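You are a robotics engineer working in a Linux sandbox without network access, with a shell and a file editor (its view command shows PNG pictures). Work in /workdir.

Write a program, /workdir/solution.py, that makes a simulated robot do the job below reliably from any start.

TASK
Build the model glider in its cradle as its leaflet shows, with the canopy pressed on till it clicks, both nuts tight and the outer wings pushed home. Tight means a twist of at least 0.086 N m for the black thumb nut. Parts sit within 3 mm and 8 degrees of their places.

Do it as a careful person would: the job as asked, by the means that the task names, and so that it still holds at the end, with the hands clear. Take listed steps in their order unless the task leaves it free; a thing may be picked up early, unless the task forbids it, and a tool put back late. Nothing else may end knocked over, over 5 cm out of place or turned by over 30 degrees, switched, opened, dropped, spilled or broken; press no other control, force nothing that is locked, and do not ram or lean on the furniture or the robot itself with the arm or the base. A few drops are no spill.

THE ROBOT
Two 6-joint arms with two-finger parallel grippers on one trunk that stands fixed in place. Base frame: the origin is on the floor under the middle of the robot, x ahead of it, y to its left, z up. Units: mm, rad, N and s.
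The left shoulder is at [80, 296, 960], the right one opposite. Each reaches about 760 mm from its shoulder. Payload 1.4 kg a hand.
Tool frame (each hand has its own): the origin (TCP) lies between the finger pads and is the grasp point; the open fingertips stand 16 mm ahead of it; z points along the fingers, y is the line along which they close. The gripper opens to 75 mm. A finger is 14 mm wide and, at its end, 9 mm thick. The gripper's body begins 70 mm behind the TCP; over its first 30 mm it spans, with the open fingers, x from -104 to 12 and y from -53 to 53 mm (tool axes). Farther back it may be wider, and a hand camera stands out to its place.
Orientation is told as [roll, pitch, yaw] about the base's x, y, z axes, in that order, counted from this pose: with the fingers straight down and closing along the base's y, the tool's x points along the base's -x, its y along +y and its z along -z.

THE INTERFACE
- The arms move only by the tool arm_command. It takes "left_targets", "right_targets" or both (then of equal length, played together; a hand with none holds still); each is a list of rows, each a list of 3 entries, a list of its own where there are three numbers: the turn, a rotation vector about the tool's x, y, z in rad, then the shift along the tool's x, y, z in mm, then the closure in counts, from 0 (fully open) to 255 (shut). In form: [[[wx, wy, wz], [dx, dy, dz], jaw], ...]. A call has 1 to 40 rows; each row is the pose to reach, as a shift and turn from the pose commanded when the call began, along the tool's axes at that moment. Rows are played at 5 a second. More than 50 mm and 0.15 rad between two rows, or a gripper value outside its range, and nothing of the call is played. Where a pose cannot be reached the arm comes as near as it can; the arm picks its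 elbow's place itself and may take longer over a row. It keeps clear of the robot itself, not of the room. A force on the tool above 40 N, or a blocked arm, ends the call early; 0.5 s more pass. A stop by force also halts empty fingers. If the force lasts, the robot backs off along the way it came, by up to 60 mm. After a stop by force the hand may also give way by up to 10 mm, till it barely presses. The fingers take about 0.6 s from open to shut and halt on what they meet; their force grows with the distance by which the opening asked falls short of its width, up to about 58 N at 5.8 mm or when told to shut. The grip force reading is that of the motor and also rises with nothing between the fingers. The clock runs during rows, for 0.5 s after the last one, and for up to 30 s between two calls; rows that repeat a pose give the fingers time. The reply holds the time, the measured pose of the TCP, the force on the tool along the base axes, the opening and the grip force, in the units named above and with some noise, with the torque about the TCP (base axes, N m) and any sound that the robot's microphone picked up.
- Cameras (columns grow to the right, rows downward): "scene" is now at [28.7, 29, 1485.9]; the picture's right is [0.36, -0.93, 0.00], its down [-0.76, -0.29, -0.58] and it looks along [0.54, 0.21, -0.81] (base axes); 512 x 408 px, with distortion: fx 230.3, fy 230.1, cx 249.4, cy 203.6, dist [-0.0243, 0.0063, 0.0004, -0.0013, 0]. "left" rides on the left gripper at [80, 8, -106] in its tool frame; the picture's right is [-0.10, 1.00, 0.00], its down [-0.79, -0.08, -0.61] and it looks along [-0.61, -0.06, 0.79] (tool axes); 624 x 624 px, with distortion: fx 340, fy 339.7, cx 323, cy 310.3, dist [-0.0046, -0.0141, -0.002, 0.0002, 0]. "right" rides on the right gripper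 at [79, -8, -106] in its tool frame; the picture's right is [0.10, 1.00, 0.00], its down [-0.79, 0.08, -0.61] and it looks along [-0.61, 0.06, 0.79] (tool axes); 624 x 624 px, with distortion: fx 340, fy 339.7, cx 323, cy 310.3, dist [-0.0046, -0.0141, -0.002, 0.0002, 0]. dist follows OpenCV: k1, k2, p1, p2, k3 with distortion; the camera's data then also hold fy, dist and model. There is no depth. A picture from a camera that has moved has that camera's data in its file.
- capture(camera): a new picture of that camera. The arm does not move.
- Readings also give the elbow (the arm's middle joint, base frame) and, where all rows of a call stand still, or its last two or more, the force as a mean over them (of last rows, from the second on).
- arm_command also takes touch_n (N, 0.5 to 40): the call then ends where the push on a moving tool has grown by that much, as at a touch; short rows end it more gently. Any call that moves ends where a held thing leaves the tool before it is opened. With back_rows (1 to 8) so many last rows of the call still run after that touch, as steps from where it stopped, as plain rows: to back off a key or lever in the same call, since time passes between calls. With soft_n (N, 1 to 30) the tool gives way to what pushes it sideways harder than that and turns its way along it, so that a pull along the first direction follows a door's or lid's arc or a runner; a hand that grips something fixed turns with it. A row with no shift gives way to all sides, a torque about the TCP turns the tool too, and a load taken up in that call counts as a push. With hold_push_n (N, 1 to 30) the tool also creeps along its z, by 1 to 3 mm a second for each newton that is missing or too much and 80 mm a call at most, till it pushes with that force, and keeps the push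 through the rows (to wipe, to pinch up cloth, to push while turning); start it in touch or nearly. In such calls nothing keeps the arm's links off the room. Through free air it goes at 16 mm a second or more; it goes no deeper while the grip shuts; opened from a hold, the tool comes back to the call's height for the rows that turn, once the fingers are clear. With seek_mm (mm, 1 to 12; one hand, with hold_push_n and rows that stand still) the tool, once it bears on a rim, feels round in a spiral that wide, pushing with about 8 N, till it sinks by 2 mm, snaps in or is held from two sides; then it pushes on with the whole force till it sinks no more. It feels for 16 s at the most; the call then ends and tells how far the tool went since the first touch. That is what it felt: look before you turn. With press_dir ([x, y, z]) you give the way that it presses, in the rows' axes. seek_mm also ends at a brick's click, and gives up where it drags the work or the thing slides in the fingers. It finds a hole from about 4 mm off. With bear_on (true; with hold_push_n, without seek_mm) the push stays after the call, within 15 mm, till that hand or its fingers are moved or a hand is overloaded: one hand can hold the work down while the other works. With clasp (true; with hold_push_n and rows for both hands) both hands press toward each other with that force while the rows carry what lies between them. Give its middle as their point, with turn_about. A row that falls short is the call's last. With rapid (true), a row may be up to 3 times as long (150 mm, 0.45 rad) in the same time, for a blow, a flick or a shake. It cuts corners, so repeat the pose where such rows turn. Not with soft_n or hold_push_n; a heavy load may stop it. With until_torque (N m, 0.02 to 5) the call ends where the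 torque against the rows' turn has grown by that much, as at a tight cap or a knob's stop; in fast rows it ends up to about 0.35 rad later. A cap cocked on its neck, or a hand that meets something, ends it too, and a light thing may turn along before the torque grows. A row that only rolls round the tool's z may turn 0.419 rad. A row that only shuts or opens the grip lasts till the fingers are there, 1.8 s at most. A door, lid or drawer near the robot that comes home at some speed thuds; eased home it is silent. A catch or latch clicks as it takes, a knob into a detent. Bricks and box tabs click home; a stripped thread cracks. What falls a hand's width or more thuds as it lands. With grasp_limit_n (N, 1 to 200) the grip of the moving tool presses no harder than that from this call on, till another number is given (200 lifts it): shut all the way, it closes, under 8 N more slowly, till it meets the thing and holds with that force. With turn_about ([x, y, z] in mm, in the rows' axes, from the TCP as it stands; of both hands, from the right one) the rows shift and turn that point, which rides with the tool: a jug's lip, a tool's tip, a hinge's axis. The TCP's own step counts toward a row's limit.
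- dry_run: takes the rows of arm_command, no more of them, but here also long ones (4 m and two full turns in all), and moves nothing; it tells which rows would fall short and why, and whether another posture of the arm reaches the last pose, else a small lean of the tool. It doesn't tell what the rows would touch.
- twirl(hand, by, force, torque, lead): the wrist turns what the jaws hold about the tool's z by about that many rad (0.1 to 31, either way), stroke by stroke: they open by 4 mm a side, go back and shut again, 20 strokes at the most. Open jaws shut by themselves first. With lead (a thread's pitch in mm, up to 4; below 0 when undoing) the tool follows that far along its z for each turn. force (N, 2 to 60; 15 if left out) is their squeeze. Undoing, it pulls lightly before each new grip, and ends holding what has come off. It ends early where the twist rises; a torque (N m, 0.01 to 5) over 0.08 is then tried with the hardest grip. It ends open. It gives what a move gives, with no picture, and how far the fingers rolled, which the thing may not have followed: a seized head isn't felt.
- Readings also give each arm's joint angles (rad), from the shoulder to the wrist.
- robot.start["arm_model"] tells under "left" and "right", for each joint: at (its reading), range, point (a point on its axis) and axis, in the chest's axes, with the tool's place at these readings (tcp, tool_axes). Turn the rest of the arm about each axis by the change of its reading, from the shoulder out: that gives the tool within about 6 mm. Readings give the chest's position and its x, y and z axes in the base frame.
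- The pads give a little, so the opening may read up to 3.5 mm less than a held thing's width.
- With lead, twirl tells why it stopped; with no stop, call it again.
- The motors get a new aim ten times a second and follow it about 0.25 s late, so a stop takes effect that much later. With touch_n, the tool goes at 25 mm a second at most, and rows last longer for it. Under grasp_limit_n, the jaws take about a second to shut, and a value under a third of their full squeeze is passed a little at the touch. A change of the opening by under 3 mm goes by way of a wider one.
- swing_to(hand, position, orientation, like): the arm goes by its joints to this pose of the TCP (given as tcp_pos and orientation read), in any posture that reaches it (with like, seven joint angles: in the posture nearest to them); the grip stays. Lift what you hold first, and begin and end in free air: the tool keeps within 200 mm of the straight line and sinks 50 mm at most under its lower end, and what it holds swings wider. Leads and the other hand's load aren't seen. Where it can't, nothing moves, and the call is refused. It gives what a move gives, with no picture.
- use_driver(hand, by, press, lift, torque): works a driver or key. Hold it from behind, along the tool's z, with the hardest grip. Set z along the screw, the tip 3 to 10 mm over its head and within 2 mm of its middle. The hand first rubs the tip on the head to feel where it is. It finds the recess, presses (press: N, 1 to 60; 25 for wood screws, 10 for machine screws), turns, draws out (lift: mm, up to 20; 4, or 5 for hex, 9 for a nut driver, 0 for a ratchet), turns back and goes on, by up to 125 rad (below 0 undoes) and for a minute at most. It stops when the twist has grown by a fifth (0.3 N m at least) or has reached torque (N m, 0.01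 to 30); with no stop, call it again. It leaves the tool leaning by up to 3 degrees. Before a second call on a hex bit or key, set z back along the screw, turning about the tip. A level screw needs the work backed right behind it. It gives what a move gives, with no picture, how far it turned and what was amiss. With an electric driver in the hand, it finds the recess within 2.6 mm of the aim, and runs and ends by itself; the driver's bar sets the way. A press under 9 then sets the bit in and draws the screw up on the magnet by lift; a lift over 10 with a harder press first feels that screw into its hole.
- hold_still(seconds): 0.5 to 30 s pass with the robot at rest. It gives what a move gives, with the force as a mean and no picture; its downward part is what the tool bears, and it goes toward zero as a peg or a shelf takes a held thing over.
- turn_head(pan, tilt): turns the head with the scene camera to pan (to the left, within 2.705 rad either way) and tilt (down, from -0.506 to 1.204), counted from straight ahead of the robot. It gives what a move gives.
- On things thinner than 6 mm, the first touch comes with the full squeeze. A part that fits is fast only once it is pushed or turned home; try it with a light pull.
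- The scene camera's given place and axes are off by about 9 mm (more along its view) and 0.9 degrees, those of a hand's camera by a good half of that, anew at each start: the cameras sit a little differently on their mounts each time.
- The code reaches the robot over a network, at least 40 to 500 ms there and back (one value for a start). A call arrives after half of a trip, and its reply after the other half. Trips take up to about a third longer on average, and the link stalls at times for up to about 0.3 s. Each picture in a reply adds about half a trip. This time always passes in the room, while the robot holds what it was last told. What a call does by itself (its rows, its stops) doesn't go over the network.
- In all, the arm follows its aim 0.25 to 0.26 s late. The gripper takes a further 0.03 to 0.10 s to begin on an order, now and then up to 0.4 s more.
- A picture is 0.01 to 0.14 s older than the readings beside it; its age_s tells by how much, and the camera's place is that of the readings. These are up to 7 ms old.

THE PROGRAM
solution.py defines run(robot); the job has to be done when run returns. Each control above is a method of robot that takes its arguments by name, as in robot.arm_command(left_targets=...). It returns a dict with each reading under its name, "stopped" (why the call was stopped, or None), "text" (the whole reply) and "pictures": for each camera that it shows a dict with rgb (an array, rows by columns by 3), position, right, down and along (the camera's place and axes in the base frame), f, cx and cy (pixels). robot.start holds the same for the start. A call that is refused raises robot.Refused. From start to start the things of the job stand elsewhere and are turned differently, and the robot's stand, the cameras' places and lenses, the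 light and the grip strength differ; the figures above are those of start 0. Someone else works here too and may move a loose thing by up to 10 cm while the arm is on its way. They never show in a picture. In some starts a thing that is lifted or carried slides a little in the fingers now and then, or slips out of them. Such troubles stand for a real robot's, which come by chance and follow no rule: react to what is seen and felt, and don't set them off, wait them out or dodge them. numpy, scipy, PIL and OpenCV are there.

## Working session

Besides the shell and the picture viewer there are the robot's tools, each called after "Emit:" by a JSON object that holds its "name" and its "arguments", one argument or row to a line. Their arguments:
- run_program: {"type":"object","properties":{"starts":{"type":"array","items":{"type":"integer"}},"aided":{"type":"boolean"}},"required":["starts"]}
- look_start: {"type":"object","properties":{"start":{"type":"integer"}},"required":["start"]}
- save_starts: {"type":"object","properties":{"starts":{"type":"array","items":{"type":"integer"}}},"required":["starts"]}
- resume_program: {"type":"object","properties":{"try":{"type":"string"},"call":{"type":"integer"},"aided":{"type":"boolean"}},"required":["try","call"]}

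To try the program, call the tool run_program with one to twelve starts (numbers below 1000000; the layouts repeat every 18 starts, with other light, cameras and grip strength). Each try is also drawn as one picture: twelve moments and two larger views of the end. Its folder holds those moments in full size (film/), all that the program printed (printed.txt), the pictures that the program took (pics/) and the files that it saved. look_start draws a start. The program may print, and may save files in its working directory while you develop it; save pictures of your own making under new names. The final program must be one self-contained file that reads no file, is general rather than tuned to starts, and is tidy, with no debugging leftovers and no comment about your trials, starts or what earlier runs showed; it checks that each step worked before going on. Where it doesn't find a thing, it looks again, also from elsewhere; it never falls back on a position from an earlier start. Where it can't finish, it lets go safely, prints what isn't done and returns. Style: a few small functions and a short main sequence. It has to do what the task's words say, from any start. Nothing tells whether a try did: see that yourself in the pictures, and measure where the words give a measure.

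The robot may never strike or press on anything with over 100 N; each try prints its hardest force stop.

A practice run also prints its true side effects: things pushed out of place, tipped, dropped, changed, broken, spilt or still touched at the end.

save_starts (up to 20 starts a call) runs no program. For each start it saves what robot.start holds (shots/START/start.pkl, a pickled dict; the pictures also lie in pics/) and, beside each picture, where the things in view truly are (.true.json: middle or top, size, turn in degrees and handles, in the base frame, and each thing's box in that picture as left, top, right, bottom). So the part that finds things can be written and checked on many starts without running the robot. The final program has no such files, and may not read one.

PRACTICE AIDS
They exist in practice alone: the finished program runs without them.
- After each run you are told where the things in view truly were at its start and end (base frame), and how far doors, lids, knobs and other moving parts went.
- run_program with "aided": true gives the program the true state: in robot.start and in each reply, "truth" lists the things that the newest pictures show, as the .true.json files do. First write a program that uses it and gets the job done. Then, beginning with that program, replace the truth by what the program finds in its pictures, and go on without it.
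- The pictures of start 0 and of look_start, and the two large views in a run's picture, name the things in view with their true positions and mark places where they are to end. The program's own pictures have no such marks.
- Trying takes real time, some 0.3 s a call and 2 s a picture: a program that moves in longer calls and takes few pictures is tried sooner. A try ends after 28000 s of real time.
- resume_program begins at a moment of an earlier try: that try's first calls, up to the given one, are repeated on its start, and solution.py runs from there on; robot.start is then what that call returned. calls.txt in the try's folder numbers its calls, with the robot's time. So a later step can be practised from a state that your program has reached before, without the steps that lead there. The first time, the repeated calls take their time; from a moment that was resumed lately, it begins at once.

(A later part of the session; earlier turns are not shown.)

```bash
cd /workdir; cat src/55_plan.py src/70_main.py
```

```text
# ---------------------------------------------------------------- choosing arm and grip

Plan = namedtuple('Plan', 'cost arm grip goal')
ROOM = 8  # by this much the jaws stand wider than what they are to take
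AWKWARD = 5.6  # a plan that costs more is worth a detour
FINGER_EDGE = pose((13.8, 0, -7.7))  # the tool, from the point of the fingers' far edge with which they push


def strain(arm, tools, way):
    """For poses of the tool, a cost for how near the joints come to their limits."""
    least = np.min([leeway(arm.solve_roughly(pose(shift) @ tools)) for shift in way], axis=0)
    return np.where(least > 0.04, 0.1 / np.maximum(least, 0.04), np.inf)


def crowding(arm, tool, width, way, obstacles, weights=1):
    """A cost for how near the hand comes to the table and the obstacles on its way."""
    nearest = 10
    for shift in way:
        nearest = np.minimum(nearest, gaps(hand_at(arm, pose(shift + shift[2] * (backward(tool) - UP)) @ tool, width + ROOM), obstacles, 10))
        if nearest.min() < 0.8:
            return np.inf
    return (weights * (10 - nearest) ** 2).sum() / 100


def hindrance(arm, part, grip, where, way, obstacles):
    """The crowding of the hand that has the part there. What the part does not rest on is known less well, and counts for more."""
    near = [thing for thing in obstacles if thing.shape.gap(apply(inv(thing.pose), (where @ grip.tool)[None, :3, 3]), 220) < 220]
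    weights = np.array([1, 1, *(1 if way is not LIFT or (part.holder and 'holder' in thing.name) else 4 for thing in near)])
    return crowding(arm, where @ grip.tool, grip.width, way, [Thing(part.name, part.shape, where), *near], weights)


def can_bring(bench, arm, where, way):
    """Whether the hand has the reach and the room to bring its load there, as it now sits in the fingers."""
    grip = Grip(inv(arm.load.place), arm.width, 0)
    return strain(arm, where @ grip.tool, way) + hindrance(arm, arm.load, grip, where, way, bench.obstacles(arm)) < np.inf


def best_plan(arms, part, start, ends, entry, obstacles):
    """The best arm and grip with which the part can be taken at the start and brought to one of the ends, or None."""
    def room(arm, grip, where, way):
        key = tuple((where @ grip.tool).round(1).flat)
        if key not in known:
            known[key] = hindrance(arm, part, grip, where, way, obstacles)
        return known[key]

    choice = [grip for grip in part.grips if not grip.sidelong or (
        start[2, 2] < 0.8 and all(where[2] @ grip.tool[:, 2] < -0.35 for where in (start, ends[0]))
        and gaps(hand_at(arms[0], start @ grip.tool, grip.width + ROOM), [], 1)[0] > 0.8)]
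    tools = np.array([grip.tool for grip in choice])
    costs = np.array([strain(arm, start @ tools, LIFT) + strain(arm, ends[:, None] @ tools, entry) for arm in arms])
    costs += np.add.outer([(end[2, 3] > ends[0, 2, 3] + 3) * (1.5 + abs(heading(end))) for end in ends], [grip.cost for grip in choice])
    known, best = {}, Plan(np.inf, None, None, None)
    for a, e, g in zip(*np.unravel_index(np.argsort(costs, axis=None), costs.shape)):
        arm, grip, cost = arms[a], choice[g], costs[a, e, g]
        if cost >= best.cost or (best.arm and len(known) > 100):
            break
        cost += room(arm, grip, start, LIFT)
        cost += cost < best.cost and is_hidden(apply(start, part.shape.middle), raised(start @ grip.tool @ arm.mount, 30), obstacles)
        if cost < best.cost and cost + room(arm, grip, ends[e], entry) < best.cost:
            best = Plan(cost + room(arm, grip, ends[e], entry), arm, grip, ends[e])
    return best if best.arm else None


def hinders(bench, other, part):
    """Whether it is the other part that keeps the hands from taking this one, or from bringing it to its seat."""
    return any(best_plan(bench.arms, part, part.lying, ends, way, bench.obstacles(part, other))
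               and not best_plan(bench.arms, part, part.lying, ends, way, bench.obstacles(part))
               for ends, way in ((part.lying[None], LIFT), (part.goal @ part.seatings, part.entry)))


def when_due(bench, part):
    """The obstacles as they will stand when it is the part's turn."""
    parts, fin = list(bench.parts.values()), bench.parts['fin']
    earlier = [other for other in parts[:parts.index(part)] if other.parent is None]
    spare = [Thing('fin', fin.shape, fin.holder.pose @ pose(SPARE_SLOT))] if parts.index(part) < parts.index(fin) else []
    return bench.obstacles(part, *earlier) + spare + [Thing(other.name, other.shape, other.goal) for other in earlier]


def free_spots(bench, part):
    """A few roomy spots on the table."""
    others, spots, chosen = bench.obstacles(part) + when_due(bench, part), [], []
    for x, y in product(range(-60, 141, 20), range(-260, 381, 20)):
        spot = apply(bench.cradle.anchor, (x, y, 0))
        room = min(other.shape.distance(apply(inv(other.pose), [spot + (0, 0, 10)]))[0] for other in others)
        if abs(y) > 100 and room > part.shape.radius + 12:
            spots.append((abs(spot[0] - 400) + abs(spot[1] - 200) / 2 - 3 * min(room, 80), spot))
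    for _, spot in sorted(spots, key=lambda item: item[0]):
        if len(chosen) < 3 and all(norm(spot - other) > 70 for other in chosen):
            chosen.append(spot)
    return chosen


def stopovers(bench, part):
    """Poses to which the part can be moved, to be taken anew."""
    if part.name == 'fin' and part.on_holder:
        nudged = [pose((x, y, 0)) @ bench.stand_place for x, y in ((0, 22), (-24, 24), (-34, 0), (0, 35), (24, 24), (0, -22))]
        return [part.holder.pose @ pose(SPARE_SLOT)] + [
            where for where in nudged if gaps([(part.holder.shape, where)], bench.obstacles(part, part.holder), 5)[1:].min() > 2]
    if part.name == 'tailplane' and part.on_holder:
        shifts = product(np.radians((-22, 22, -35, 35, -46, 46, -55, 55)), ((0, 0, 0), (-10, 0, 0), (10, 0, 0)))
        others = bench.obstacles(part, part.holder, bench.parts['wing centre'].holder)
        places = [part.holder.pose @ pose(turn=rz(yaw)) @ pose(shift) for yaw, shift in shifts]
        return [where for where in places if gaps([(part.shape, where)], others, 5)[1:].min() > 4]
    spots = [] if part.name == 'fuselage' else free_spots(bench, part)
    slots = [part.holder.pose @ pose(slot) for slot in ((0, 0, 0), SPARE_SLOT)] if part.name == 'fin' else []
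    turn = max(part.falls, key=lambda turn: turn[2] @ part.lying[2, :3])
    yaws = np.radians([0, 45, -45, 90, -90, 135, -135, 180][:5 if turn is part.falls[0] else 8])
    return slots + [pose(spot, rz(yaw)) @ part.standing(turn) for spot, yaw in product(spots, yaws)]


def plan_stopover(bench, part, in_the_way):
    """If the part is in the way, or cannot go to its seat well from where it is: a plan that takes it to a better place."""
    later, dragged = when_due(bench, part), part.name == 'tailplane' and part.on_holder
    overhung = not part.holder and gaps([(part.shape, raised(part.lying, height)) for height in (25, 50)], later, 5)[1:].min() < 5
    direct = not (overhung or in_the_way) and best_plan(bench.arms, part, part.lying, part.goal @ part.seatings, part.entry, later)
    if direct and direct.cost < (4.5 if not part.on_holder else 2.2 if part.name == 'fin' else AWKWARD):
        return None
    best, least = None, direct.cost - 0.5 if direct else np.inf
    for tried, stopover in enumerate(stopovers(bench, part)):
        first = Plan(0, None, None, stopover) if dragged else best_plan(bench.arms, part, part.lying, stopover @ part.turns[:1 if stopover[2, 2] < 0.8 else None], LIFT, bench.obstacles(part))
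        second = first and first.cost < least and best_plan(bench.arms, part, stopover, part.goal @ part.seatings, part.entry, later)
        if second and max(first.cost, second.cost) < least:
            best, least = first, max(first.cost, second.cost)
        if least < (4.8 if dragged else 2.7 + 0.2 * tried):
            break
    return best


def plan_wrench(bench, plate, goal):
    """A plan to straddle the tailplane slantwise with the open fingers, and so to turn it on its rails as far toward the goal as may be, or None."""
    step, obstacles, plans = to_step(inv(plate.lying) @ goal), bench.obstacles(plate), []
    skews = np.sign(step[5]) * np.r_[0.58, 0.7, np.linspace(0.82, 0.82 + abs(step[5]), 9)]
    for arm, yaw, tilt in product(bench.arms, ALONG, np.radians(range(0, 56, 5))):
        tools = [fingertips_at(0, 0, 1.5, yaw + skew, tilt) for skew in skews]
        costs = strain(arm, plate.lying @ tools, LIFT)
        costs += [cost < np.inf and crowding(arm, plate.lying @ tool, 75 - ROOM, LIFT[:2], obstacles) for tool, cost in zip(tools, costs)]
        for share, cost in zip(np.arange(1, 9) / 8, np.maximum.accumulate(costs)[3:]):
            plans.append(Plan(cost + tilt ** 2 - 5 * share, arm, Grip(tools[0], 75 - ROOM, 0), plate.lying @ from_step(share * step)))
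    plan = min(plans, key=lambda plan: plan.cost)
    return plan if plan.cost < np.inf else None


def plan_poke(bench, plate, poses):
    """The arm, and poses of its tool, that push the tailplane through these poses, with the shut fingers on its leading edge."""
    side, obstacles, best = -np.sign(heading(inv(poses[0]) @ poses[-1])), bench.obstacles(plate), (np.inf, None, None)
    for arm, span, height, yaw, tilt in product(bench.arms, (44, 52), (3, 9), np.radians(range(-45, 46, 15)), np.radians(range(20, 56, 7))):
        edge = np.array([0.24 * span - 24.2, side * span, height])
        points = [apply(poses[0], edge + (-10, 2 * side, 0)), *(apply(where, edge) for where in poses)]
        tools = np.array([pose(point, rz(yaw) @ ry(-tilt) @ DOWN) @ FINGER_EDGE for point in points])
        cost = strain(arm, tools, LIFT).max() + (tilt - 0.7) ** 2 + 0.3 * yaw ** 2 + height / 10 + span / 40
        cost += cost < best[0] and crowding(arm, tools[0], -ROOM, LIFT, [plate, *obstacles])
        cost += cost < best[0] and max(crowding(arm, tool, -ROOM, LIFT[:1], obstacles) for tool in tools[::-5])
        best = (cost, arm, tools) if cost < best[0] else best
    if not best[1]:
        raise OutOfReach(f'neither arm can push the {plate.name} round')
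    say('POKE', best[1].name, '%.1f' % best[0], fmt(to_step(inv(poses[0]) @ best[2][1] @ pose((-13.8, 0, 7.7), DOWN)) * (1, 1, 1, 57, 57, 57), 0), loud=True)  #dev
    return best[1:]


def plan_touch(bench, plate, touches, start, end):
    """A plan to take the plate from the start to the end with one of these touches of the open fingers."""
    touched = copy(plate)
    touched.grips = touches
    plan = best_plan(bench.arms, touched, start, end[None], LIFT, bench.obstacles(plate))
    if not plan:
        raise OutOfReach(f'neither arm can get at the {plate.name}')
    return plan


def plan_press(bench, plate, start, end):
    """A plan to press on the tailplane with a fingertip on either side of its stud, and to twist it between these angles."""
    touches = [Grip(TAIL_HOLE @ fingertips_at(0, 0, 7.5, yaw, tilt), 30 - ROOM, (tilt - 0.3) ** 2 + 3 * yaw ** 2)
               for yaw, tilt in product(np.radians(range(-40, 41, 10)), np.radians(range(10, 61, 5)))]
    return plan_touch(bench, plate, touches, plate.goal @ swivel(start), plate.goal @ swivel(end))


def plan_squaring(bench, plate):
    """A plan to set the wide open fingers just before the leading edge of the wing centre."""
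    touches = [Grip(pose((-35, 0, 4.5), ry(-tilt) @ DOWN) @ FINGER_EDGE, 68 - ROOM, 4 * (tilt - 0.5) ** 2) for tilt in np.radians(range(10, 46, 5))]
    return plan_touch(bench, plate, touches, plate.goal, plate.goal)


def plan_strokes(bench, nut):
    """The arm, and poses of the tool in the seated nut's frame, for the longest clockwise stroke that is within reach and clear."""
    obstacles, runs = bench.obstacles(nut), []
    turns = np.array([pose(turn=rz(angle)) for angle in np.arange(2.6, -2.6, -0.1)])
    for arm, grip in product(bench.arms, nut.grips):
        if not grip.sidelong and abs(heading(grip.tool[:3, :3] @ DOWN)) < 0.01 and grip.tool[2, 0] < 0.01:
            tool = raised(grip.tool, np.interp(-grip.tool[2, 0], (0.35, 0.7), (4.5, 2.7)))
            tools = raised(nut.goal, -THREAD) @ turns @ tool
            costs = np.where(arm.solve_roughly(tools)[:, 2] > 0.72, strain(arm, tools, LIFT[:2]), np.inf)
            costs = [cost + crowding(arm, raised(at, -1.5), grip.width, LIFT[:1], obstacles) if cost < 2 else np.inf for at, cost in zip(tools, costs)]
            for first, count in product(range(len(turns)), range(6, 25)):
                if first + count <= len(turns):
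                    runs.append((grip.cost + max(costs[first:first + count]) + 60 / count, arm, turns[first:first + count] @ tool))
    cost, arm, stroke = min(runs, key=lambda run: run[0])
    if cost == np.inf:
        raise Trouble(f'the {nut.name} cannot be turned')
    return arm, stroke
# ---------------------------------------------------------------- the job

def shift_to_reach(bench, part, in_the_way=False):
    """Moves the part elsewhere, if it is in the way or cannot go to its seat well from where it lies. False if it stays."""
    plan = plan_stopover(bench, part, in_the_way)
    if plan: say('STOPOVER', part.name, plan.arm and plan.arm.name, '%.1f' % plan.cost, fmt(to_step(inv(part.pose) @ plan.goal if not plan.arm else plan.goal), 1), loud=True)  #dev
    if plan and not plan.arm:
        with suppress(OutOfReach):
            turn_on_rails(bench, part, plan.goal)
    elif plan and part.name == 'fin' and part.on_holder and separation(plan.goal, part.pose) < 60:
        nudge(bench, part, plan.arm, plan.grip, plan.goal)
    elif plan:
        take(bench, part, plan.arm, plan.grip)
        set_down(bench, plan.arm, Site(plan.goal, part.upright if norm(plan.goal[2] - part.upright[2]) < 0.5 else plan.goal))
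    return plan is not None


def find_way(bench, part):
    """A plan that takes the part to its seat. If need be, the part or a neighbour of it is moved first."""
    def plan_way():
        return best_plan(bench.arms, part, part.lying, part.goal @ part.seatings, part.entry, bench.obstacles(part))

    plan = plan_way()
    if (not plan or plan.cost > AWKWARD) and shift_to_reach(bench, part):
        plan = plan_way()
    if plan:
        return plan
    neighbours = [other for other in bench.parts.values() if other is not part and other.parent is None and other.place is not None and not other.holder]
    for other in sorted(neighbours, key=lambda other: min(norm(other.middle - where[:3, 3]) for where in (part.pose, part.goal)))[:2]:
        if hinders(bench, other, part) and shift_to_reach(bench, other, in_the_way=True):
            break
    else:
        part.forget()
    raise Trouble(f'neither arm can bring the {part.name} to its seat')


def put_on(bench, part):
    """Takes the part and puts it on the glider."""
    plan = find_way(bench, part)
    arm, seating = plan.arm, inv(part.goal) @ plan.goal
    say('PLAN', part.name, plan.arm.name, '%.1f' % plan.cost, fmt(to_step(plan.grip.tool @ pose(turn=DOWN)) * (1, 1, 1, 57, 57, 57), 0), 'askew %.2f' % heading(seating) if seating[2, 3] > 1 else '', loud=True)  #dev
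    take(bench, part, arm, plan.grip)
    put_in(bench, arm, Socket(part.body, part.seat @ seating, part.depth - seating[2, 3], part.way, part.push * (seating[2, 3] < 1)))
    if part.name == 'canopy' and not arm.clicked:
        part.push += 4
        raise Trouble('the canopy has not clicked')
    let_go(bench, arm, part.body)
    part.place = part.seat @ seating


def fasten(bench, nut):
    """Tightens the nut. If that clamps the wing centre askew, eases the nut, sets the centre straight and tightens anew."""
    plate = bench.parts[nut.clamps]
    tighten(bench, nut)
    for _ in range(2):
        if plate.name == 'wing centre' and abs(heading(plate.place)) > 0.0105:
            ease(bench, nut)
            with suppress(OutOfReach):
                set_straight(bench, plate)
            tighten(bench, nut)


def assemble(bench, part):
    """Mounts the part, and checks that it sits."""
    if isinstance(part.body, Part) and part.body.parent is None:
        assemble(bench, part.body)
    if part.parent is None:
        put_on(bench, part)
    if 'nut' in part.name:
        fasten(bench, part)
    if part.name == 'tailplane':
        twist_home(bench, part)
    check_seat(bench, part)


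def free_hands(bench):
    """Puts back what a hand still holds, and takes the hands off the work."""
    for arm in bench.arms:
        if not arm.holds:
            arm.lose_load()
        if arm.load:
            draw_out(bench, arm)
            set_down(bench, arm, arm.load.origin)
        elif arm.jaw:
            let_go(bench, arm, None)


def find_again(bench, part):
    """Looks for a lost part: at its seat, if it was last seen about there, and then all over the table."""
    seat = apply(part.goal, part.shape.middle)
    if norm((part.last_seen[-1] - seat)[:2]) < 40 + part.depth and not any(norm(miss - seat) < 20 for miss in part.misses):
        part.put(part.goal, part.body)
        with suppress(Trouble):
            check_seat(bench, part)
    if part.place is None:
        bench.survey([part])
        if part.grasped is not None or part.rest is not part.upright:
            pin_down(bench, part)


def persist(step, bench, part, tries):
    """Does a step. After a trouble, frees the hands, looks for the part if need be, and tries anew."""
    for _ in range(tries):
        try:
            free_hands(bench)
            if part.place is None:
                find_again(bench, part)
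            return step(bench, part)
        except Trouble as trouble:
            say('TROUBLE', part.name, trouble, loud=True)  #dev
            last = trouble
            if 'could not be found' in str(trouble):
                break
    raise last


def get_ready(bench):
    """Finds the cradle and the parts, and moves those parts that would be hard to get at later."""
    bench.find_cradle()
    for arm in bench.arms:
        arm.renew_aim()
    for arm in bench.arms:
        bench.calibrate(arm)
    bench.survey(list(bench.parts.values()))
    bench.stand_place = bench.parts['fin'].holder.pose
    snapshot(bench, 'surveyed')  #dev
    for name in ('battery', 'weight', 'canopy', 'wing nut', 'tail nut', 'pod', 'fin', 'tailplane'):
        with suppress(Trouble):
            persist(shift_to_reach, bench, bench.parts[name], 3)


def withdraw(bench):
    """Parks the arms. A part that will not go back to where it was is laid on the table."""
    for _ in range(4):
        with suppress(Trouble):
            free_hands(bench)
            for arm in bench.arms:
                bench.travel_alone(arm, bench.parking(arm))
            return
        for part in (arm.load for arm in bench.arms if arm.load):
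            for spot in free_spots(bench, part)[:1]:
                part.origin = Site(*2 * [pose(spot) @ part.standing(part.pose[:3, :3])])


def run(robot):
    bench = Bench(robot)
    to_do = list(bench.parts.values())
    try:
        get_ready(bench)
        while to_do:
            persist(assemble, bench, to_do[0], 10)
            snapshot(bench, to_do[0].name)  #dev
            to_do.pop(0)
    except Trouble as trouble:
        print(f'Stopped, as {trouble}. Not done:', ', '.join(part.name for part in to_do))
        say('STOPPED', trouble, loud=True)  #dev
    withdraw(bench)
```

```bash
cd /workdir; cat src/60_skills.py
```

```text
# ---------------------------------------------------------------- checking by sight

def refit(bench, thing, picture, sigma, least, pivot=None):
    """Fits the thing to the picture, if that bears out at least this share of its outline. Returns the share, or else 0."""
    before = thing.pose
    support = fit([picture], thing, sigma, bench.things, pivot) * getattr(thing, 'dullness', 1)
    show(bench, thing, [picture], before, support)  #dev
    if support < least:
        thing.put(before, thing.parent)
    return support * (support >= least)


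def fit_loose(bench, part, picture, shift, turn):
    """Notes just where a loose part lies, with its holder, if the picture shows it about where it was."""
    part.place, slant = part.lying, 0.3 if part.rest is part.upright else 2
    holders = [part.holder] if part.on_holder else []
    for holder in holders:
        holder.put(holder.pose, part)
    pivot = pose(part.middle, rz(heading(part.pose @ inv(part.rest))))
    found = refit(bench, part, picture, spread((shift, shift, 1.5), (slant, slant, turn)), 0.45, pivot)
    for holder in holders:
        holder.put(part.lying @ holder.place, None)
    return found


def check_loose(bench, arm, part, shift, turn):
    """Notes just where a loose part lies, as this arm sees it. False if the arm had to go elsewhere to see it."""
    here = arm.joints
    for elsewhere in bench.look_around(arm, part.middle, bench.obstacles(part), 2):
        if fit_loose(bench, part, arm.picture, *((4, 4) if elsewhere else (shift, turn))):
            if elsewhere:
                bench.travel(arm, here)
            return not elsewhere
        if bench.spot(arm.picture, part, SURE):
            raise Trouble(f'the {part.name} lies elsewhere')
    part.forget()
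    raise Trouble(f'the {part.name} is not where it was')


def pin_down(bench, part):
    """Notes, from several sides, at what height and slant a part lies that has fallen."""
    arm, nominal, views = bench.nearest_arm(part.middle), part.lying, 0
    for _ in bench.look_around(arm, part.middle, bench.obstacles(part), 4):
        along_sight = pose(part.middle, turn_onto(part.middle - part.seen_from, UP))
        if norm(arm.picture.eye - part.seen_from) > 50 and refit(bench, part, arm.picture, spread((2.5, 2.5, 9), 5), 0.5, along_sight):
            part.seen_from, views = arm.picture.eye, views + 1
        if views == 2:
            break
    if not views or not bench.is_apart(part.middle, bench.obstacles(part)):
        part.forget(missed=True)
        raise Trouble(f'what looked like the {part.name} is not')
    if norm((part.pose[2] - nominal[2]) * (40, 40, 40, 1)) > 3.5:
        part.rest = part.pose
    say('PINNED', part.name, views, fmt(part.middle), fmt(part.pose[2, :3], 2), 'nominal' * bool(norm(part.rest[2] - nominal[2]) < 0.01), loud=True)  #dev


def chain(body):
    """The body and all that it sits on, from the bottom up."""
    return chain(body.parent) + [body] if body else []


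def check_bedded(bench, fuselage, picture, support):
    """Makes sure that the fuselage, which the picture bears out just so far, has not been levered up out of the cradle."""
    nose, finds = pose((-75, 0, 0)), [(support + 0.15, fuselage.place)]
    for pitch in (0, -0.05, -0.1, -0.16):
        fuselage.place = fuselage.anchor @ nose @ pose(turn=ry(pitch)) @ inv(nose)
        finds.append((refit(bench, fuselage, picture, spread((3, 1.5, 2), (4, 3.5, 0.7)), 0.6, fuselage.pose @ pose((-30, 0, 0))), fuselage.place))
    fuselage.place = max(finds, key=lambda find: find[0])[1]
    offset = to_step(inv(fuselage.anchor) @ fuselage.place)
    if offset[2] > 2.5 or abs(offset[4]) > 0.035:
        fuselage.put(fuselage.pose, None)
        fuselage.rest = fuselage.anchor = fuselage.place
        raise Trouble('the fuselage has risen from the cradle')
    fuselage.place = finds[0][1]


def check_body(bench, body, picture, near):
    """Notes just where the body stands, and what it sits on, as this arm sees them around a point. False if it does not show."""
    base, *parts = chain(body)
    for thing in (base, *parts):
        thing.place = thing.anchor
    seen = refit(bench, base, picture, spread(1.8, 0.3), 0.3, pose(near))
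    if seen < 0.55:
        seen = refit(bench, base, picture, spread((5, 5, 3), (0.3, 0.3, 0.8)), max(seen + 0.15, 0.45), pose(near)) or seen
    for part in parts:
        roll = 2.5 if part is not body and body.name == 'wing centre' else 0.6
        seen = refit(bench, part, picture, spread((0.5, 0.5, 0.3), (roll, 0.15, 50 / part.shape.radius)), 0.35, part.pose)
        if part.name == 'fuselage' and seen < 0.7 and bench.parts['wing centre'].parent is None:
            check_bedded(bench, part, picture, seen)
    return seen > 0


def check_heading(bench, plate, picture):
    """Notes how far a plate is turned within the play of its stud and pin."""
    for _ in range(2):
        check_body(bench, plate.body, picture, plate.middle)
        refit(bench, plate, picture, spread(0.5, (0.3, 0.3, 1.5)), 0.45)
        plate.place = plate.anchor = plate.seat @ pose(turn=rz(heading(plate.place)))
    say('HEADING', plate.name, '%.1f' % np.degrees(heading(plate.place)), loud=True)  #dev


def check_held(bench, arm, picture, steady=False):
    """Notes just how the part sits in the fingers, where it may have slid or swung. False if the picture should show it there and does not."""
    part, closing = arm.load, arm.pose[:3, 1]
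    level = unit(np.cross(closing, UP))
    pivot = pose(apply(arm.pose, (0, 0, 10)), np.c_[level, closing, np.cross(level, closing)])
    part.place, start = part.anchor, arm.pose @ part.anchor
    support, likely = refit(bench, part, picture, spread((1.1, 0.5, 1.1), (1.2, 1.5, 1)), 0.33, pivot), part.place
    swings = (0, 0.25, -0.25, 0.5, -0.5, 0.8, -0.8) if part.shape.radius > 40 else (0,)
    wide = spread((2 + part.shape.radius / 30, 0.7, 4), (part.roll, 8 if part.shape.radius > 30 else 1.5, 2))
    for sink, swing in product((0, 10, 20), swings) if not support else [(0, 0)] * (support < 0.7 and not steady):
        part.put(pivot @ pose(turn=ry(swing)) @ inv(pivot) @ raised(start, -sink), arm)
        better = refit(bench, part, picture, wide, max(support + 0.18, 0.55), pivot)
        if better:
            support, likely, part.anchor = better, part.place, part.place
    part.place = likely
    hidden = picture.shows(apply(part.pose, part.shape.skin), bench.obstacles(part)).mean() < 0.15
    picture.cover([part])
    return support > 0 or hidden


def check_seat(bench, part):
    """Looks, if need be from several sides, whether the part sits at its seat. If not, notes where it is."""
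    arm, before = bench.nearest_arm(part.middle), part.place
    seat = min(raised(part.seat, -THREAD * ('nut' in part.name)) @ part.turns, key=lambda seat: separation(seat, before))
    for _ in bench.look_around(arm, part.middle, [], 3):
        part.place = seat
        check_body(bench, part.body, arm.picture, part.middle)
        seen = refit(bench, part, arm.picture, spread(0.6 + 2.5 * abs(part.way), 1.5), 0.45, part.pose)
        offset = to_step(inv(seat) @ part.place)
        say('SEATED?', part.name, '%.2f' % seen, fmt(offset * (1, 1, 1, 57, 57, 57)), loud=True)  #dev
        if seen and norm(offset[:3]) < 2.2 and norm(offset[3:]) < 0.07 and (part.way[2] or abs(offset[5]) < 0.025):
            part.place = part.anchor = seat @ pose(turn=rz(offset[5]))
            return
    part.place = before
    if not refit(bench, part, arm.picture, spread(5, 6), 0.55):
        part.forget()
    elif not (part.hole is not None and norm((part.place @ part.hole - seat @ part.hole)[:2, 3]) < 3):
        part.put(part.pose, None)
        part.rest = part.pose
    raise Trouble(f'the {part.name} is not at its seat')


# ---------------------------------------------------------------- taking and placing

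def lift(arm):
    """Raises the hand straight up, or, at the end of its reach, from the shoulder."""
    start, way = arm.pose, -DOWNWARD if arm.load else backward(arm.pose)
    try:
        for height in (8, 30):
            arm.line_to(pose(height * way) @ start, 6)
            note('lift', arm, pose(height * way) @ start)  #dev
    except OutOfReach:
        arm.follow([arm.joints - (0, 0.06, 0, 0, 0, 0)])


def draw_out(bench, arm):
    """Lifts the held part. If it sticks in its socket, or lies under the glider, it is first drawn out from there."""
    part, glider = arm.load, [other for other in bench.parts.values() if other.rides_on(bench.cradle)]
    if part.engaged:
        arm.play([arm.joints])
        if not part.way[2]:
            arm.line_to(pose(part.entry[2]) @ arm.pose, 6)
    elif not part.on_holder:
        outward = bench.cradle.pose[:3, 1] * np.sign(apply(inv(bench.cradle.pose), part.middle)[1])
        for _ in range(5):
            if gaps([(part.shape, raised(part.pose, height)) for height in range(10, 80, 10)], glider, 3)[1:].min(initial=3) > 1:
                break
            say('SKIP', 'OUTWARD', part.name, loud=True)  #dev
            arm.line_to(pose(15 * outward + (0, 0, 1.5)) @ arm.pose, 6)
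    lift(arm)


def take_off(bench, arm):
    """Raises the empty hand until the fingers have room to open, and opens them."""
    for _ in range(3):
        lift(arm)
        if min(gaps(hand_at(arm, arm.pose, width), bench.obstacles(), 4).min() for width in (35, 55, 75)) > 3:
            break
    arm.open_to(75)


def straddle(bench, part, arm, grip):
    """Brings the open fingers, by sight, round the part where it lies. They open as wide as there is room."""
    back = backward(part.lying @ grip.tool)
    bench.travel(arm, arm.solve(pose(50 * back) @ part.lying @ grip.tool))
    in_view = check_loose(bench, arm, part, 4, 4)
    widths = np.minimum(grip.width + np.array([0, 8, 18]), 75 - ROOM)
    costs = np.array([hindrance(arm, part, grip._replace(width=width), part.lying, LIFT, bench.obstacles(part)) for width in widths])
    if costs[0] == np.inf:
        raise Trouble(f'there is no room to take the {part.name} that way')
    part.grips = [other._replace(cost=other.cost + 0.8 * (separation(other.tool, grip.tool) < 12)) for other in part.grips]
    width = widths[costs < costs[0] + 0.4].max() + ROOM
    arm.open_to(width + 4)
    arm.poise(pose(18 * back) @ part.pose @ grip.tool, -back, 1.5, 2)
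    if in_view and not check_loose(bench, arm, part, 1.5, 1.5):
        arm.poise(pose(18 * back) @ part.pose @ grip.tool, -back, 1.5, 2)
    arm.open_to(width)
    arm.poise(part.pose @ grip.tool, -back, 0.7, 4)


def grasp(bench, part, arm, grip):
    """Shuts the fingers on the part where it lies."""
    straddle(bench, part, arm, grip)
    arm.open_to(grip.width - part.squeeze)
    note('shut %.1f' % grip.width, arm, part.pose @ grip.tool)  #dev
    if not (arm.holds and -5 < arm.width - grip.width < 2):
        part.forget(missed=not arm.holds)
        raise Trouble(f'the fingers missed the {part.name}')
    if not part.engaged:
        part.origin, part.last_seen = Site(part.lying, part.rest), [part.middle]
    off_centre = apply(inv(arm.pose), (part.pose @ grip.tool)[:3, 3])[1]
    part.put(pose(-off_centre * arm.pose[:3, 1]) @ part.pose, arm)
    arm.load, part.anchor, part.grasped = part, part.place, part.place


def take(bench, part, arm, grip):
    grasp(bench, part, arm, grip)
    draw_out(bench, arm)
    if not check_held(bench, arm, arm.look()):
        raise Trouble(f'the {part.name} does not sit in the fingers as it should')


def outlook(bench, arm, tool, body, near):
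    """The joints, for the tool somewhere above that pose, from which the camera sees the most of the body around a point."""
    points = np.vstack([apply(thing.pose, thing.shape.points[thing.shape.colour != '']) for thing in chain(body)])
    weights, picture, views = np.exp(-0.5 * (norm(points - near, axis=1) / 40) ** 2), copy(arm.picture), []
    for shift in product((0, -35, 35, -70, 70), (0, -35, 35, -70, 70), (25, 55, 85)):
        picture.camera = pose(shift) @ tool @ arm.mount
        views.append((norm(shift) / 300 - np.average(picture.shows(points), weights=weights), shift))
    for _, shift in sorted(views):
        joints = arm.solve(pose(shift) @ tool)
        if leeway(joints) > 0.04 and bench.clearance(arm, joints) > 10:
            say('outlook', shift, '%.2f' % _)  #dev
            return joints
    return arm.solve(raised(tool, 25))


def bring(bench, arm, socket):
    """Brings the held part, by sight, to just before its socket."""
    part, near = arm.load, socket.pose[:3, 3]
    bench.travel(arm, outlook(bench, arm, socket.tool(arm, socket.depth + 12), socket.body, near))
    if not check_held(bench, arm, arm.look()) or part.slid and not can_bring(bench, arm, socket.pose, LIFT):
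        raise Trouble(f'the {part.name} has slid in the fingers')
    if not check_body(bench, socket.body, arm.picture, near):
        raise Trouble(f'the {socket.body.name} does not show in its place')
    above = [arm.solve(socket.tool(arm, socket.depth + 12, (0, 0, height))) for height in (25, 15, 5)]
    bench.travel(arm, max(above, key=lambda joints: min(leeway(joints), 0.03)))
    arm.line_to(socket.tool(arm, socket.depth + 12))


def unload(arm, body):
    """Leaves the held part to the body, or to the table, and takes the strain off the arm."""
    arm.load.put(arm.load.pose, body)
    arm.load = None
    arm.play([arm.joints])


def let_go(bench, arm, body):
    if arm.load:
        unload(arm, body)
    arm.open_to(arm.width + 3 + ROOM)
    note('open', arm)  #dev
    take_off(bench, arm)


def balance(bench, arm):
    """Opens the fingers by steps, so that the tall part settles between them, until it stands without leaning on one."""
    part, width = arm.load, arm.width
    held_at, site = apply(inv(part.place), (0, 0, 11)), part.lying
    unload(arm, None)
    for _ in range(5):
        arm.open_to(width + 4.5)
        arm.open_to(width + 12)
        part.place = site
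        refit(bench, part, arm.look(), spread(1.5, (4, 1, 3)), 0.4, site)
        aside = apply(inv(arm.pose) @ part.pose, held_at)[1]
        say('BALANCE %.1f' % aside, loud=True)  #dev
        if abs(aside) < 4:
            return
        arm.line_to(arm.pose @ pose((0, -1.5 * np.sign(aside), 0)))


def is_off_tongue(bench, arm, socket):
    """Whether the held wing runs over or under its tongue. That rolls the fuselage a little."""
    fuselage = socket.body.body
    before = fuselage.place
    refit(bench, fuselage, arm.picture, spread(0.4, (2.5, 0.15, 0.5)), 0.2, fuselage.pose)
    height = (inv(socket.pose) @ arm.load.pose)[2, 3]
    fuselage.place = before
    return abs(height) > 2.8


def watch(bench, arm, socket, footing, steady):
    """Looks at the held part and at its socket, whose base stands about at this footing.
    Returns how far the part has yet to go in, how it is off to the side, and whether it is as good as in line."""
    base = chain(socket.body)[0]
    base.place = footing
    seen = check_held(bench, arm, arm.look(), steady)
    refit(bench, base, arm.picture, spread(0.9, 0.05), 0.5, socket.pose)
    offset = (arm.load.pose - socket.pose)[:3, 3]
    left, aside = -offset @ socket.inward, offset - socket.inward * (offset @ socket.inward)
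    turned = norm(to_step(inv(socket.pose) @ arm.load.pose)[3:])
    astray = not socket.way[2] and 1 < left < socket.depth - 4 and is_off_tongue(bench, arm, socket)
    return left, aside, seen and left > -7 and turned < 0.3 and norm(aside) < 8 and not astray


def insert(bench, arm, socket, farther):
    """Feeds the held part into its socket, at first so much farther from the camera than that seems to be, and pushes it home.
    Where it sticks, it is stirred in ever wider rings about the place where it last sank. False if it does not go in."""
    sideways = unit(np.cross(socket.inward, socket.pose[:3, 3] - arm.picture.eye))
    axes, footing = np.array([0.85 * sideways, 1.2 * np.cross(sideways, socket.inward)]), chain(socket.body)[0].place
    target, centre = farther * unit(axes[1]), socket.tool(arm, socket.depth + 7)
    arm.stir(centre, axes)
    trim, least, stalls, drift, home = pose((centre - arm.pose)[:3, 3] * (0.85, 0.85, 0.55)), np.inf, 0, 0, False
    note('trim', arm, centre)  #dev
    while stalls < 8:
        left, aside, in_line = watch(bench, arm, socket, footing, least < socket.depth - 1.5)
        depth = socket.depth - max(norm(aside) - 1.5, 0)  # what is far off to the side is hardly in the socket yet
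        if left < min(least - 2, socket.depth + 1.5 if stalls else depth - 1.5):
            target = aside
        least, stalls = (left, 0) if left < least - 1.2 else (least, stalls + 1)
        say('PECK', arm.load.name, fmt(aside), 'st', stalls, 'left %.1f' % left, '' if in_line else 'ASTRAY', loud=True)  #dev
        if arm.clicked or not in_line:
            break
        home = left < (min(2.5 + 0.5 * stalls, 4.5, depth / 2) if socket.push else 0.4 * socket.depth)
        inside, short = home or left < socket.depth - 4, left > socket.depth + 2
        if home and (stalls > 1 or not socket.push):
            break
        drift = np.clip(drift * (stalls > 0) + 0.7 * (target - aside) * (left < socket.depth + 1.5), -5, 5)
        push = np.interp(stalls, (0, 1), (4.5, socket.push)) if home else 4.5 if inside else 3.5 + (0.7 if short else 0.2) * stalls
        centre = socket.tool(arm, left - push, aside if inside else target + drift)
        arm.stir(trim @ centre, axes * (1.2 + 0.55 * stalls * (not home)))
        note('stir', arm, centre)  #dev
    return home or arm.clicked


def put_in(bench, arm, socket):
    """Puts the held part into the socket."""
    arm.clicked = False
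    for farther in (0, 3, -3):
        bring(bench, arm, socket)
        if insert(bench, arm, socket, farther):
            return
        draw_out(bench, arm)
    raise Trouble(f'the {arm.load.name} does not go in')


def stand_in_slot(bench, arm, site):
    """Puts the held fin into that slot of its holder."""
    fin = arm.load
    slot = min((pose(), pose(SPARE_SLOT)), key=lambda slot: separation(fin.holder.pose @ slot, site.pose))
    fin.holder.anchor = fin.holder.place
    put_in(bench, arm, Socket(fin.holder, slot, fin.depth, DOWNWARD, 0))
    let_go(bench, arm, None)
    fin.place = fin.holder.pose @ slot
    fin.holder.place = fin.lying @ inv(slot)


def lower(bench, arm, site):
    """Lowers the held part until it touches down at the site. If it has swung too far for that, the touch turns it back."""
    part = arm.load
    as_held = not part.slid or can_bring(bench, arm, site.pose, LIFT)
    tool = site.pose @ inv(part.place if as_held else part.grasped)
    droop = np.subtract(*(apply(where, part.shape.corners)[:, 2].min() for where in (site.pose, tool @ part.place)))
    bench.travel(arm, arm.solve(raised(tool, 35 + max(droop, 0))))
    check_held(bench, arm, arm.look())
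    part.place = part.place if as_held else part.grasped
    with suppress(Blocked):
        arm.poise(raised(site.pose @ inv(part.place), 3), DOWNWARD, 0.8)
        arm.line_to(raised(site.pose @ inv(part.place), -1))


def set_down(bench, arm, site):
    """Sets the held part down, on the table or on its holder."""
    part = arm.load
    part.rest = site.rest
    if part.name == 'fin' and part.on_holder:
        stand_in_slot(bench, arm, site)
    else:
        lower(bench, arm, site)
        if part.name == 'pod' and part.rest is part.upright:
            balance(bench, arm)
        let_go(bench, arm, None)
    check_loose(bench, arm, part, 2, 2)


def nudge(bench, part, arm, grip, goal):
    """Slides a holder a little way, by the part that stands in it."""
    shift, in_holder = (goal - part.pose)[:3, 3] * (1, 1, 0), inv(part.lying) @ part.holder.pose
    grasp(bench, part, arm, grip)
    for tool in [pose(share * shift) @ arm.pose for share in np.linspace(0, 1, 5)[1:]]:
        arm.line_to(tool)
    let_go(bench, arm, None)
    part.holder.place = part.lying @ in_holder
    check_loose(bench, arm, part, 2, 3)


def poke(bench, plate, poses):
    """Pushes the tailplane through these poses, with the shut fingers on its leading edge."""
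    arm, tools = plan_poke(bench, plate, poses)
    bench.travel(arm, arm.solve(raised(tools[0], 50)))
    arm.open_to(0)
    arm.poise(tools[0], DOWNWARD, 1.5, 2)
    arm.glide(tools[1:])
    note('poked', arm, tools[-1])  #dev
    arm.line_to(pose(-8 * poses[-1][:3, 0]) @ tools[-1])
    take_off(bench, arm)
    return arm


def wrench(bench, plate, plan):
    """Turns the tailplane on its rails, with one finger at its leading edge and one at its trailing edge."""
    _, arm, grip, end = plan
    say('WRENCH', arm.name, '%.1f' % _, fmt(to_step(grip.tool @ pose(turn=DOWN)) * (1, 1, 1, 57, 57, 57), 0), fmt(to_step(inv(plate.pose) @ end), 2), loud=True)  #dev
    straddle(bench, plate, arm, grip)
    start, step = plate.pose, to_step(inv(plate.pose) @ end)
    tools = [pose(turn=rz(angle)) @ grip.tool for angle in np.sign(step[5]) * np.arange(0, 1, 0.04)]
    slack = sum(gaps(hand_at(arm, start @ tool, 75), [plate], 1)[1] > 0 for tool in tools[:15])
    arm.glide([*(start @ tool for tool in tools[1:slack]), *(start @ from_step(share * step) @ tools[slack] for share in np.linspace(0, 1, 20))])
    note('wrenched %d' % slack, arm, end @ tools[slack])  #dev
    arm.glide([end @ tool for tool in tools[slack::-1]])
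    lift(arm)


def turn_on_rails(bench, plate, goal):
    """Turns the tailplane, where it lies too far off to be grasped, until it is at the goal."""
    plate.origin, way = Site(plate.lying, plate.rest), np.sign(heading(inv(plate.lying) @ goal))
    for _ in range(5):
        if way * heading(inv(plate.lying) @ goal) < 0.1:
            return
        plan = plan_wrench(bench, plate, goal)
        if plan:
            wrench(bench, plate, plan)
            arm, plate.place = plan.arm, plan.goal
        else:
            rail = pose((0, 20 * way, 0))
            poses = [plate.lying @ rail @ pose(turn=rz(way * angle)) @ inv(rail) for angle in np.linspace(0, 0.25, 15)]
            arm, plate.place = poke(bench, plate, poses), poses[-1]
        check_loose(bench, arm, plate, 5, 8)
        say('WRENCHED', fmt(to_step(inv(goal) @ plate.pose), 2), loud=True)  #dev


def check_askew(bench, plate):
    """Notes how the tailplane hangs on its stud, where it leans on the pin until it drops home."""
    arm, middle = bench.nearest_arm(plate.goal[:3, 3]), plate.goal[:3, 3]
    leans = [TAIL_HOLE @ pose((0, 0, 4), rz(angle) @ ry(-0.1) @ rx(-0.2 * np.tanh(angle / 0.4))) @ inv(TAIL_HOLE) for angle in np.arange(-1.4, 1.5, 0.2)]
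    for _ in bench.look_around(arm, middle, [], 3):
        plate.forget()
        check_body(bench, plate.body, arm.picture, middle)
        finds = []
        for lean in (pose(), *leans):
            plate.put(plate.goal @ lean, plate.body)
            finds.append((fit([arm.picture], plate, spread((1, 1, 2), (5, 4, 7)), bench.things, plate.pose @ TAIL_HOLE), plate.place))
        plate.place = max(finds, key=lambda find: find[0])[1]
        if refit(bench, plate, arm.picture, spread(1, 2), 0.55):
            say('TWIST', '%.2f' % max(find[0] for find in finds), fmt(to_step(inv(plate.seat) @ plate.place) * (1, 1, 1, 57, 57, 57), 0), loud=True)  #dev
            return
    plate.forget()
    raise Trouble(f'the {plate.name} is not on its stud')


def press(bench, plate, start, end):
    """Twists the tailplane between these angles, with the fingertips on top of it, so that it drops onto the pin."""
    _, arm, grip, _ = plan_press(bench, plate, start, end)
    say('PRESS', arm.name, fmt(to_step(grip.tool @ pose(turn=DOWN)) * (1, 1, 1, 57, 57, 57), 0), loud=True)  #dev
    bench.travel(arm, arm.solve(raised(plate.goal @ swivel(start) @ grip.tool, 45)))
    check_body(bench, plate.body, arm.look(), plate.middle)
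    arm.open_to(grip.width + ROOM)
    arm.poise(raised(plate.goal @ swivel(start) @ grip.tool, PIN + 4), DOWNWARD, 1.5, 2)
    for angle in np.linspace(start, end, 5):
        arm.stir(raised(plate.goal @ swivel(angle) @ grip.tool, -1.5), np.eye(3)[:2] * 2.2, 2 * DOWNWARD)
        note('twist %.2f' % angle, arm)  #dev
    arm.play([arm.joints])
    take_off(bench, arm)


def twist_home(bench, plate):
    """Brings the tailplane round its stud and down over its pin."""
    for _ in range(6):
        check_askew(bench, plate)
        if separation(plate.place, plate.seat, 30) < 2.8:
            return
        start = heading(plate.place)
        end = np.copysign(0.12, -start)
        if abs(start) > 0.22:
            poke(bench, plate, [plate.goal @ swivel(angle) for angle in np.linspace(start, end, 38)])
        else:
            press(bench, plate, start, end)


def swing(arm, arc, end):
    """Turns the open hand round a nut, to that pose of the arc."""
    start, step = np.argmin([separation(tool, arm.pose) for tool in arc]), max(1, len(arc) // 8)
    arm.glide([*(raised(arc[k], 4.5) for k in range(start, end, step if end > start else -step)), raised(arc[end], 1.5), arc[end]], 110)
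    for _ in range(2):
        if separation(arm.pose, arc[end], 30) > 2:
            arm.line_to(arc[end])
    if separation(arm.pose, arc[end], 30) > 6:
        raise Trouble(f'the {arm.name} hand has caught on something')


def reach_for(bench, nut, arm, stroke):
    """Brings the open fingers round the nut on its stud. Returns how far it has yet to go down."""
    easiest = stroke[leeway(arm.solve_roughly(raised(nut.goal @ stroke, 40))).argmax()]
    bench.travel(arm, arm.solve(raised(nut.goal @ easiest, 35)))
    check_body(bench, nut.body, arm.look(), nut.goal[:3, 3])
    if not refit(bench, nut, arm.picture, spread((0.7, 0.7, 4), 1), 0.35):
        nut.forget()
        raise Trouble(f'the {nut.name} is not on its stud')
    arm.open_to(28)
    arm.poise(raised(nut.goal @ easiest, 2 - THREAD), DOWNWARD, 1, 2)
    return np.clip(nut.place[2, 3] - nut.seat[2, 3] + THREAD, 0, THREAD)


def turn_nut(nut, arm, arc, sink=0, **options):
    """Takes the nut at the arc's start and turns it toward the arc's end. Returns the turns, and False if a twist ended them."""
    swing(arm, arc, 0)
    arm.open_to(0)
    note('shut', arm, arc[0])  #dev
    if not 14 < arm.width < 19:
        raise Trouble(f'the fingers missed the {nut.name}')
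    before = arm.pose
    ran_on = arm.glide(raised(arc[[*range(1, len(arc)), -1]], -sink), **options)
    turns = heading(before @ inv(arm.pose)) / (2 * np.pi)
    note('turned %.2f %d' % (turns, not ran_on), arm, arc[-1])  #dev
    arm.open_to(27)
    return turns, ran_on


def leave_nut(bench, arm, arc):
    swing(arm, raised(arc, 1.5), leeway(arm.solve_roughly(raised(arc, 40))).argmax())
    let_go(bench, arm, None)


def tighten(bench, nut):
    """Turns the nut down its stud, stroke by stroke, until it has thrice withstood a good twist."""
    arm, stroke = plan_strokes(bench, nut)
    slack, total, stops = reach_for(bench, nut, arm, stroke), 0, 0
    say('stroke', arm.name, len(stroke), fmt(to_step(stroke[0])), 'slack %.1f' % slack, loud=True)  #dev
    while stops < 3:
        if total > slack + 4.5:
            raise Trouble(f'the {nut.name} does not come tight')
        arc = raised(nut.goal @ stroke, 0.5 * max(slack - total, 0) - THREAD)
        options = dict(stride=17, until_torque=0.25) if stops else dict(sink=2 * (slack - total > 3), until_torque=0.15)
        turns, ran_on = turn_nut(nut, arm, arc, **options)
        total, stops = total + turns, 0 if ran_on else 1 if turns > 0.1 else stops + 1
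    say('turned %.2f' % total, loud=True)  #dev
    leave_nut(bench, arm, arc)
    nut.place = raised(nut.seat, -THREAD)
    check_heading(bench, bench.parts[nut.clamps], arm.look())


def ease(bench, nut):
    """Undoes the nut by about half a turn."""
    arm, stroke = plan_strokes(bench, nut)
    reach_for(bench, nut, arm, stroke)
    arc = raised(nut.goal @ stroke[::-1], -THREAD)
    for _ in range(1 + 20 // len(arc)):
        turn_nut(nut, arm, arc, stride=17)
    leave_nut(bench, arm, arc)


def set_straight(bench, plate):
    """Turns the wing centre square, while it is loose on its stud and pin, by pushing on its leading edge with the open fingers."""
    _, arm, grip, _ = plan_squaring(bench, plate)
    bench.travel(arm, arm.solve(raised(plate.goal @ grip.tool, 45)))
    check_body(bench, plate.body, arm.look(), plate.middle)
    arm.open_to(grip.width + ROOM)
    tool = grip.tool
    for _ in range(4):
        arm.poise(plate.goal @ tool, DOWNWARD, 1.5, 2)
        arm.stir(plate.goal @ pose((10, 0, 0)) @ tool, 1.2 * np.eye(3)[1:])
        note('squared', arm, plate.goal @ pose((7, 0, 0)) @ tool)  #dev
        arm.line_to(plate.goal @ tool)
        check_heading(bench, plate, arm.look())
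        if abs(heading(plate.place)) < 0.008:
            break
        tool = pose(turn=rz(-0.6 * heading(plate.place))) @ tool
    take_off(bench, arm)
```

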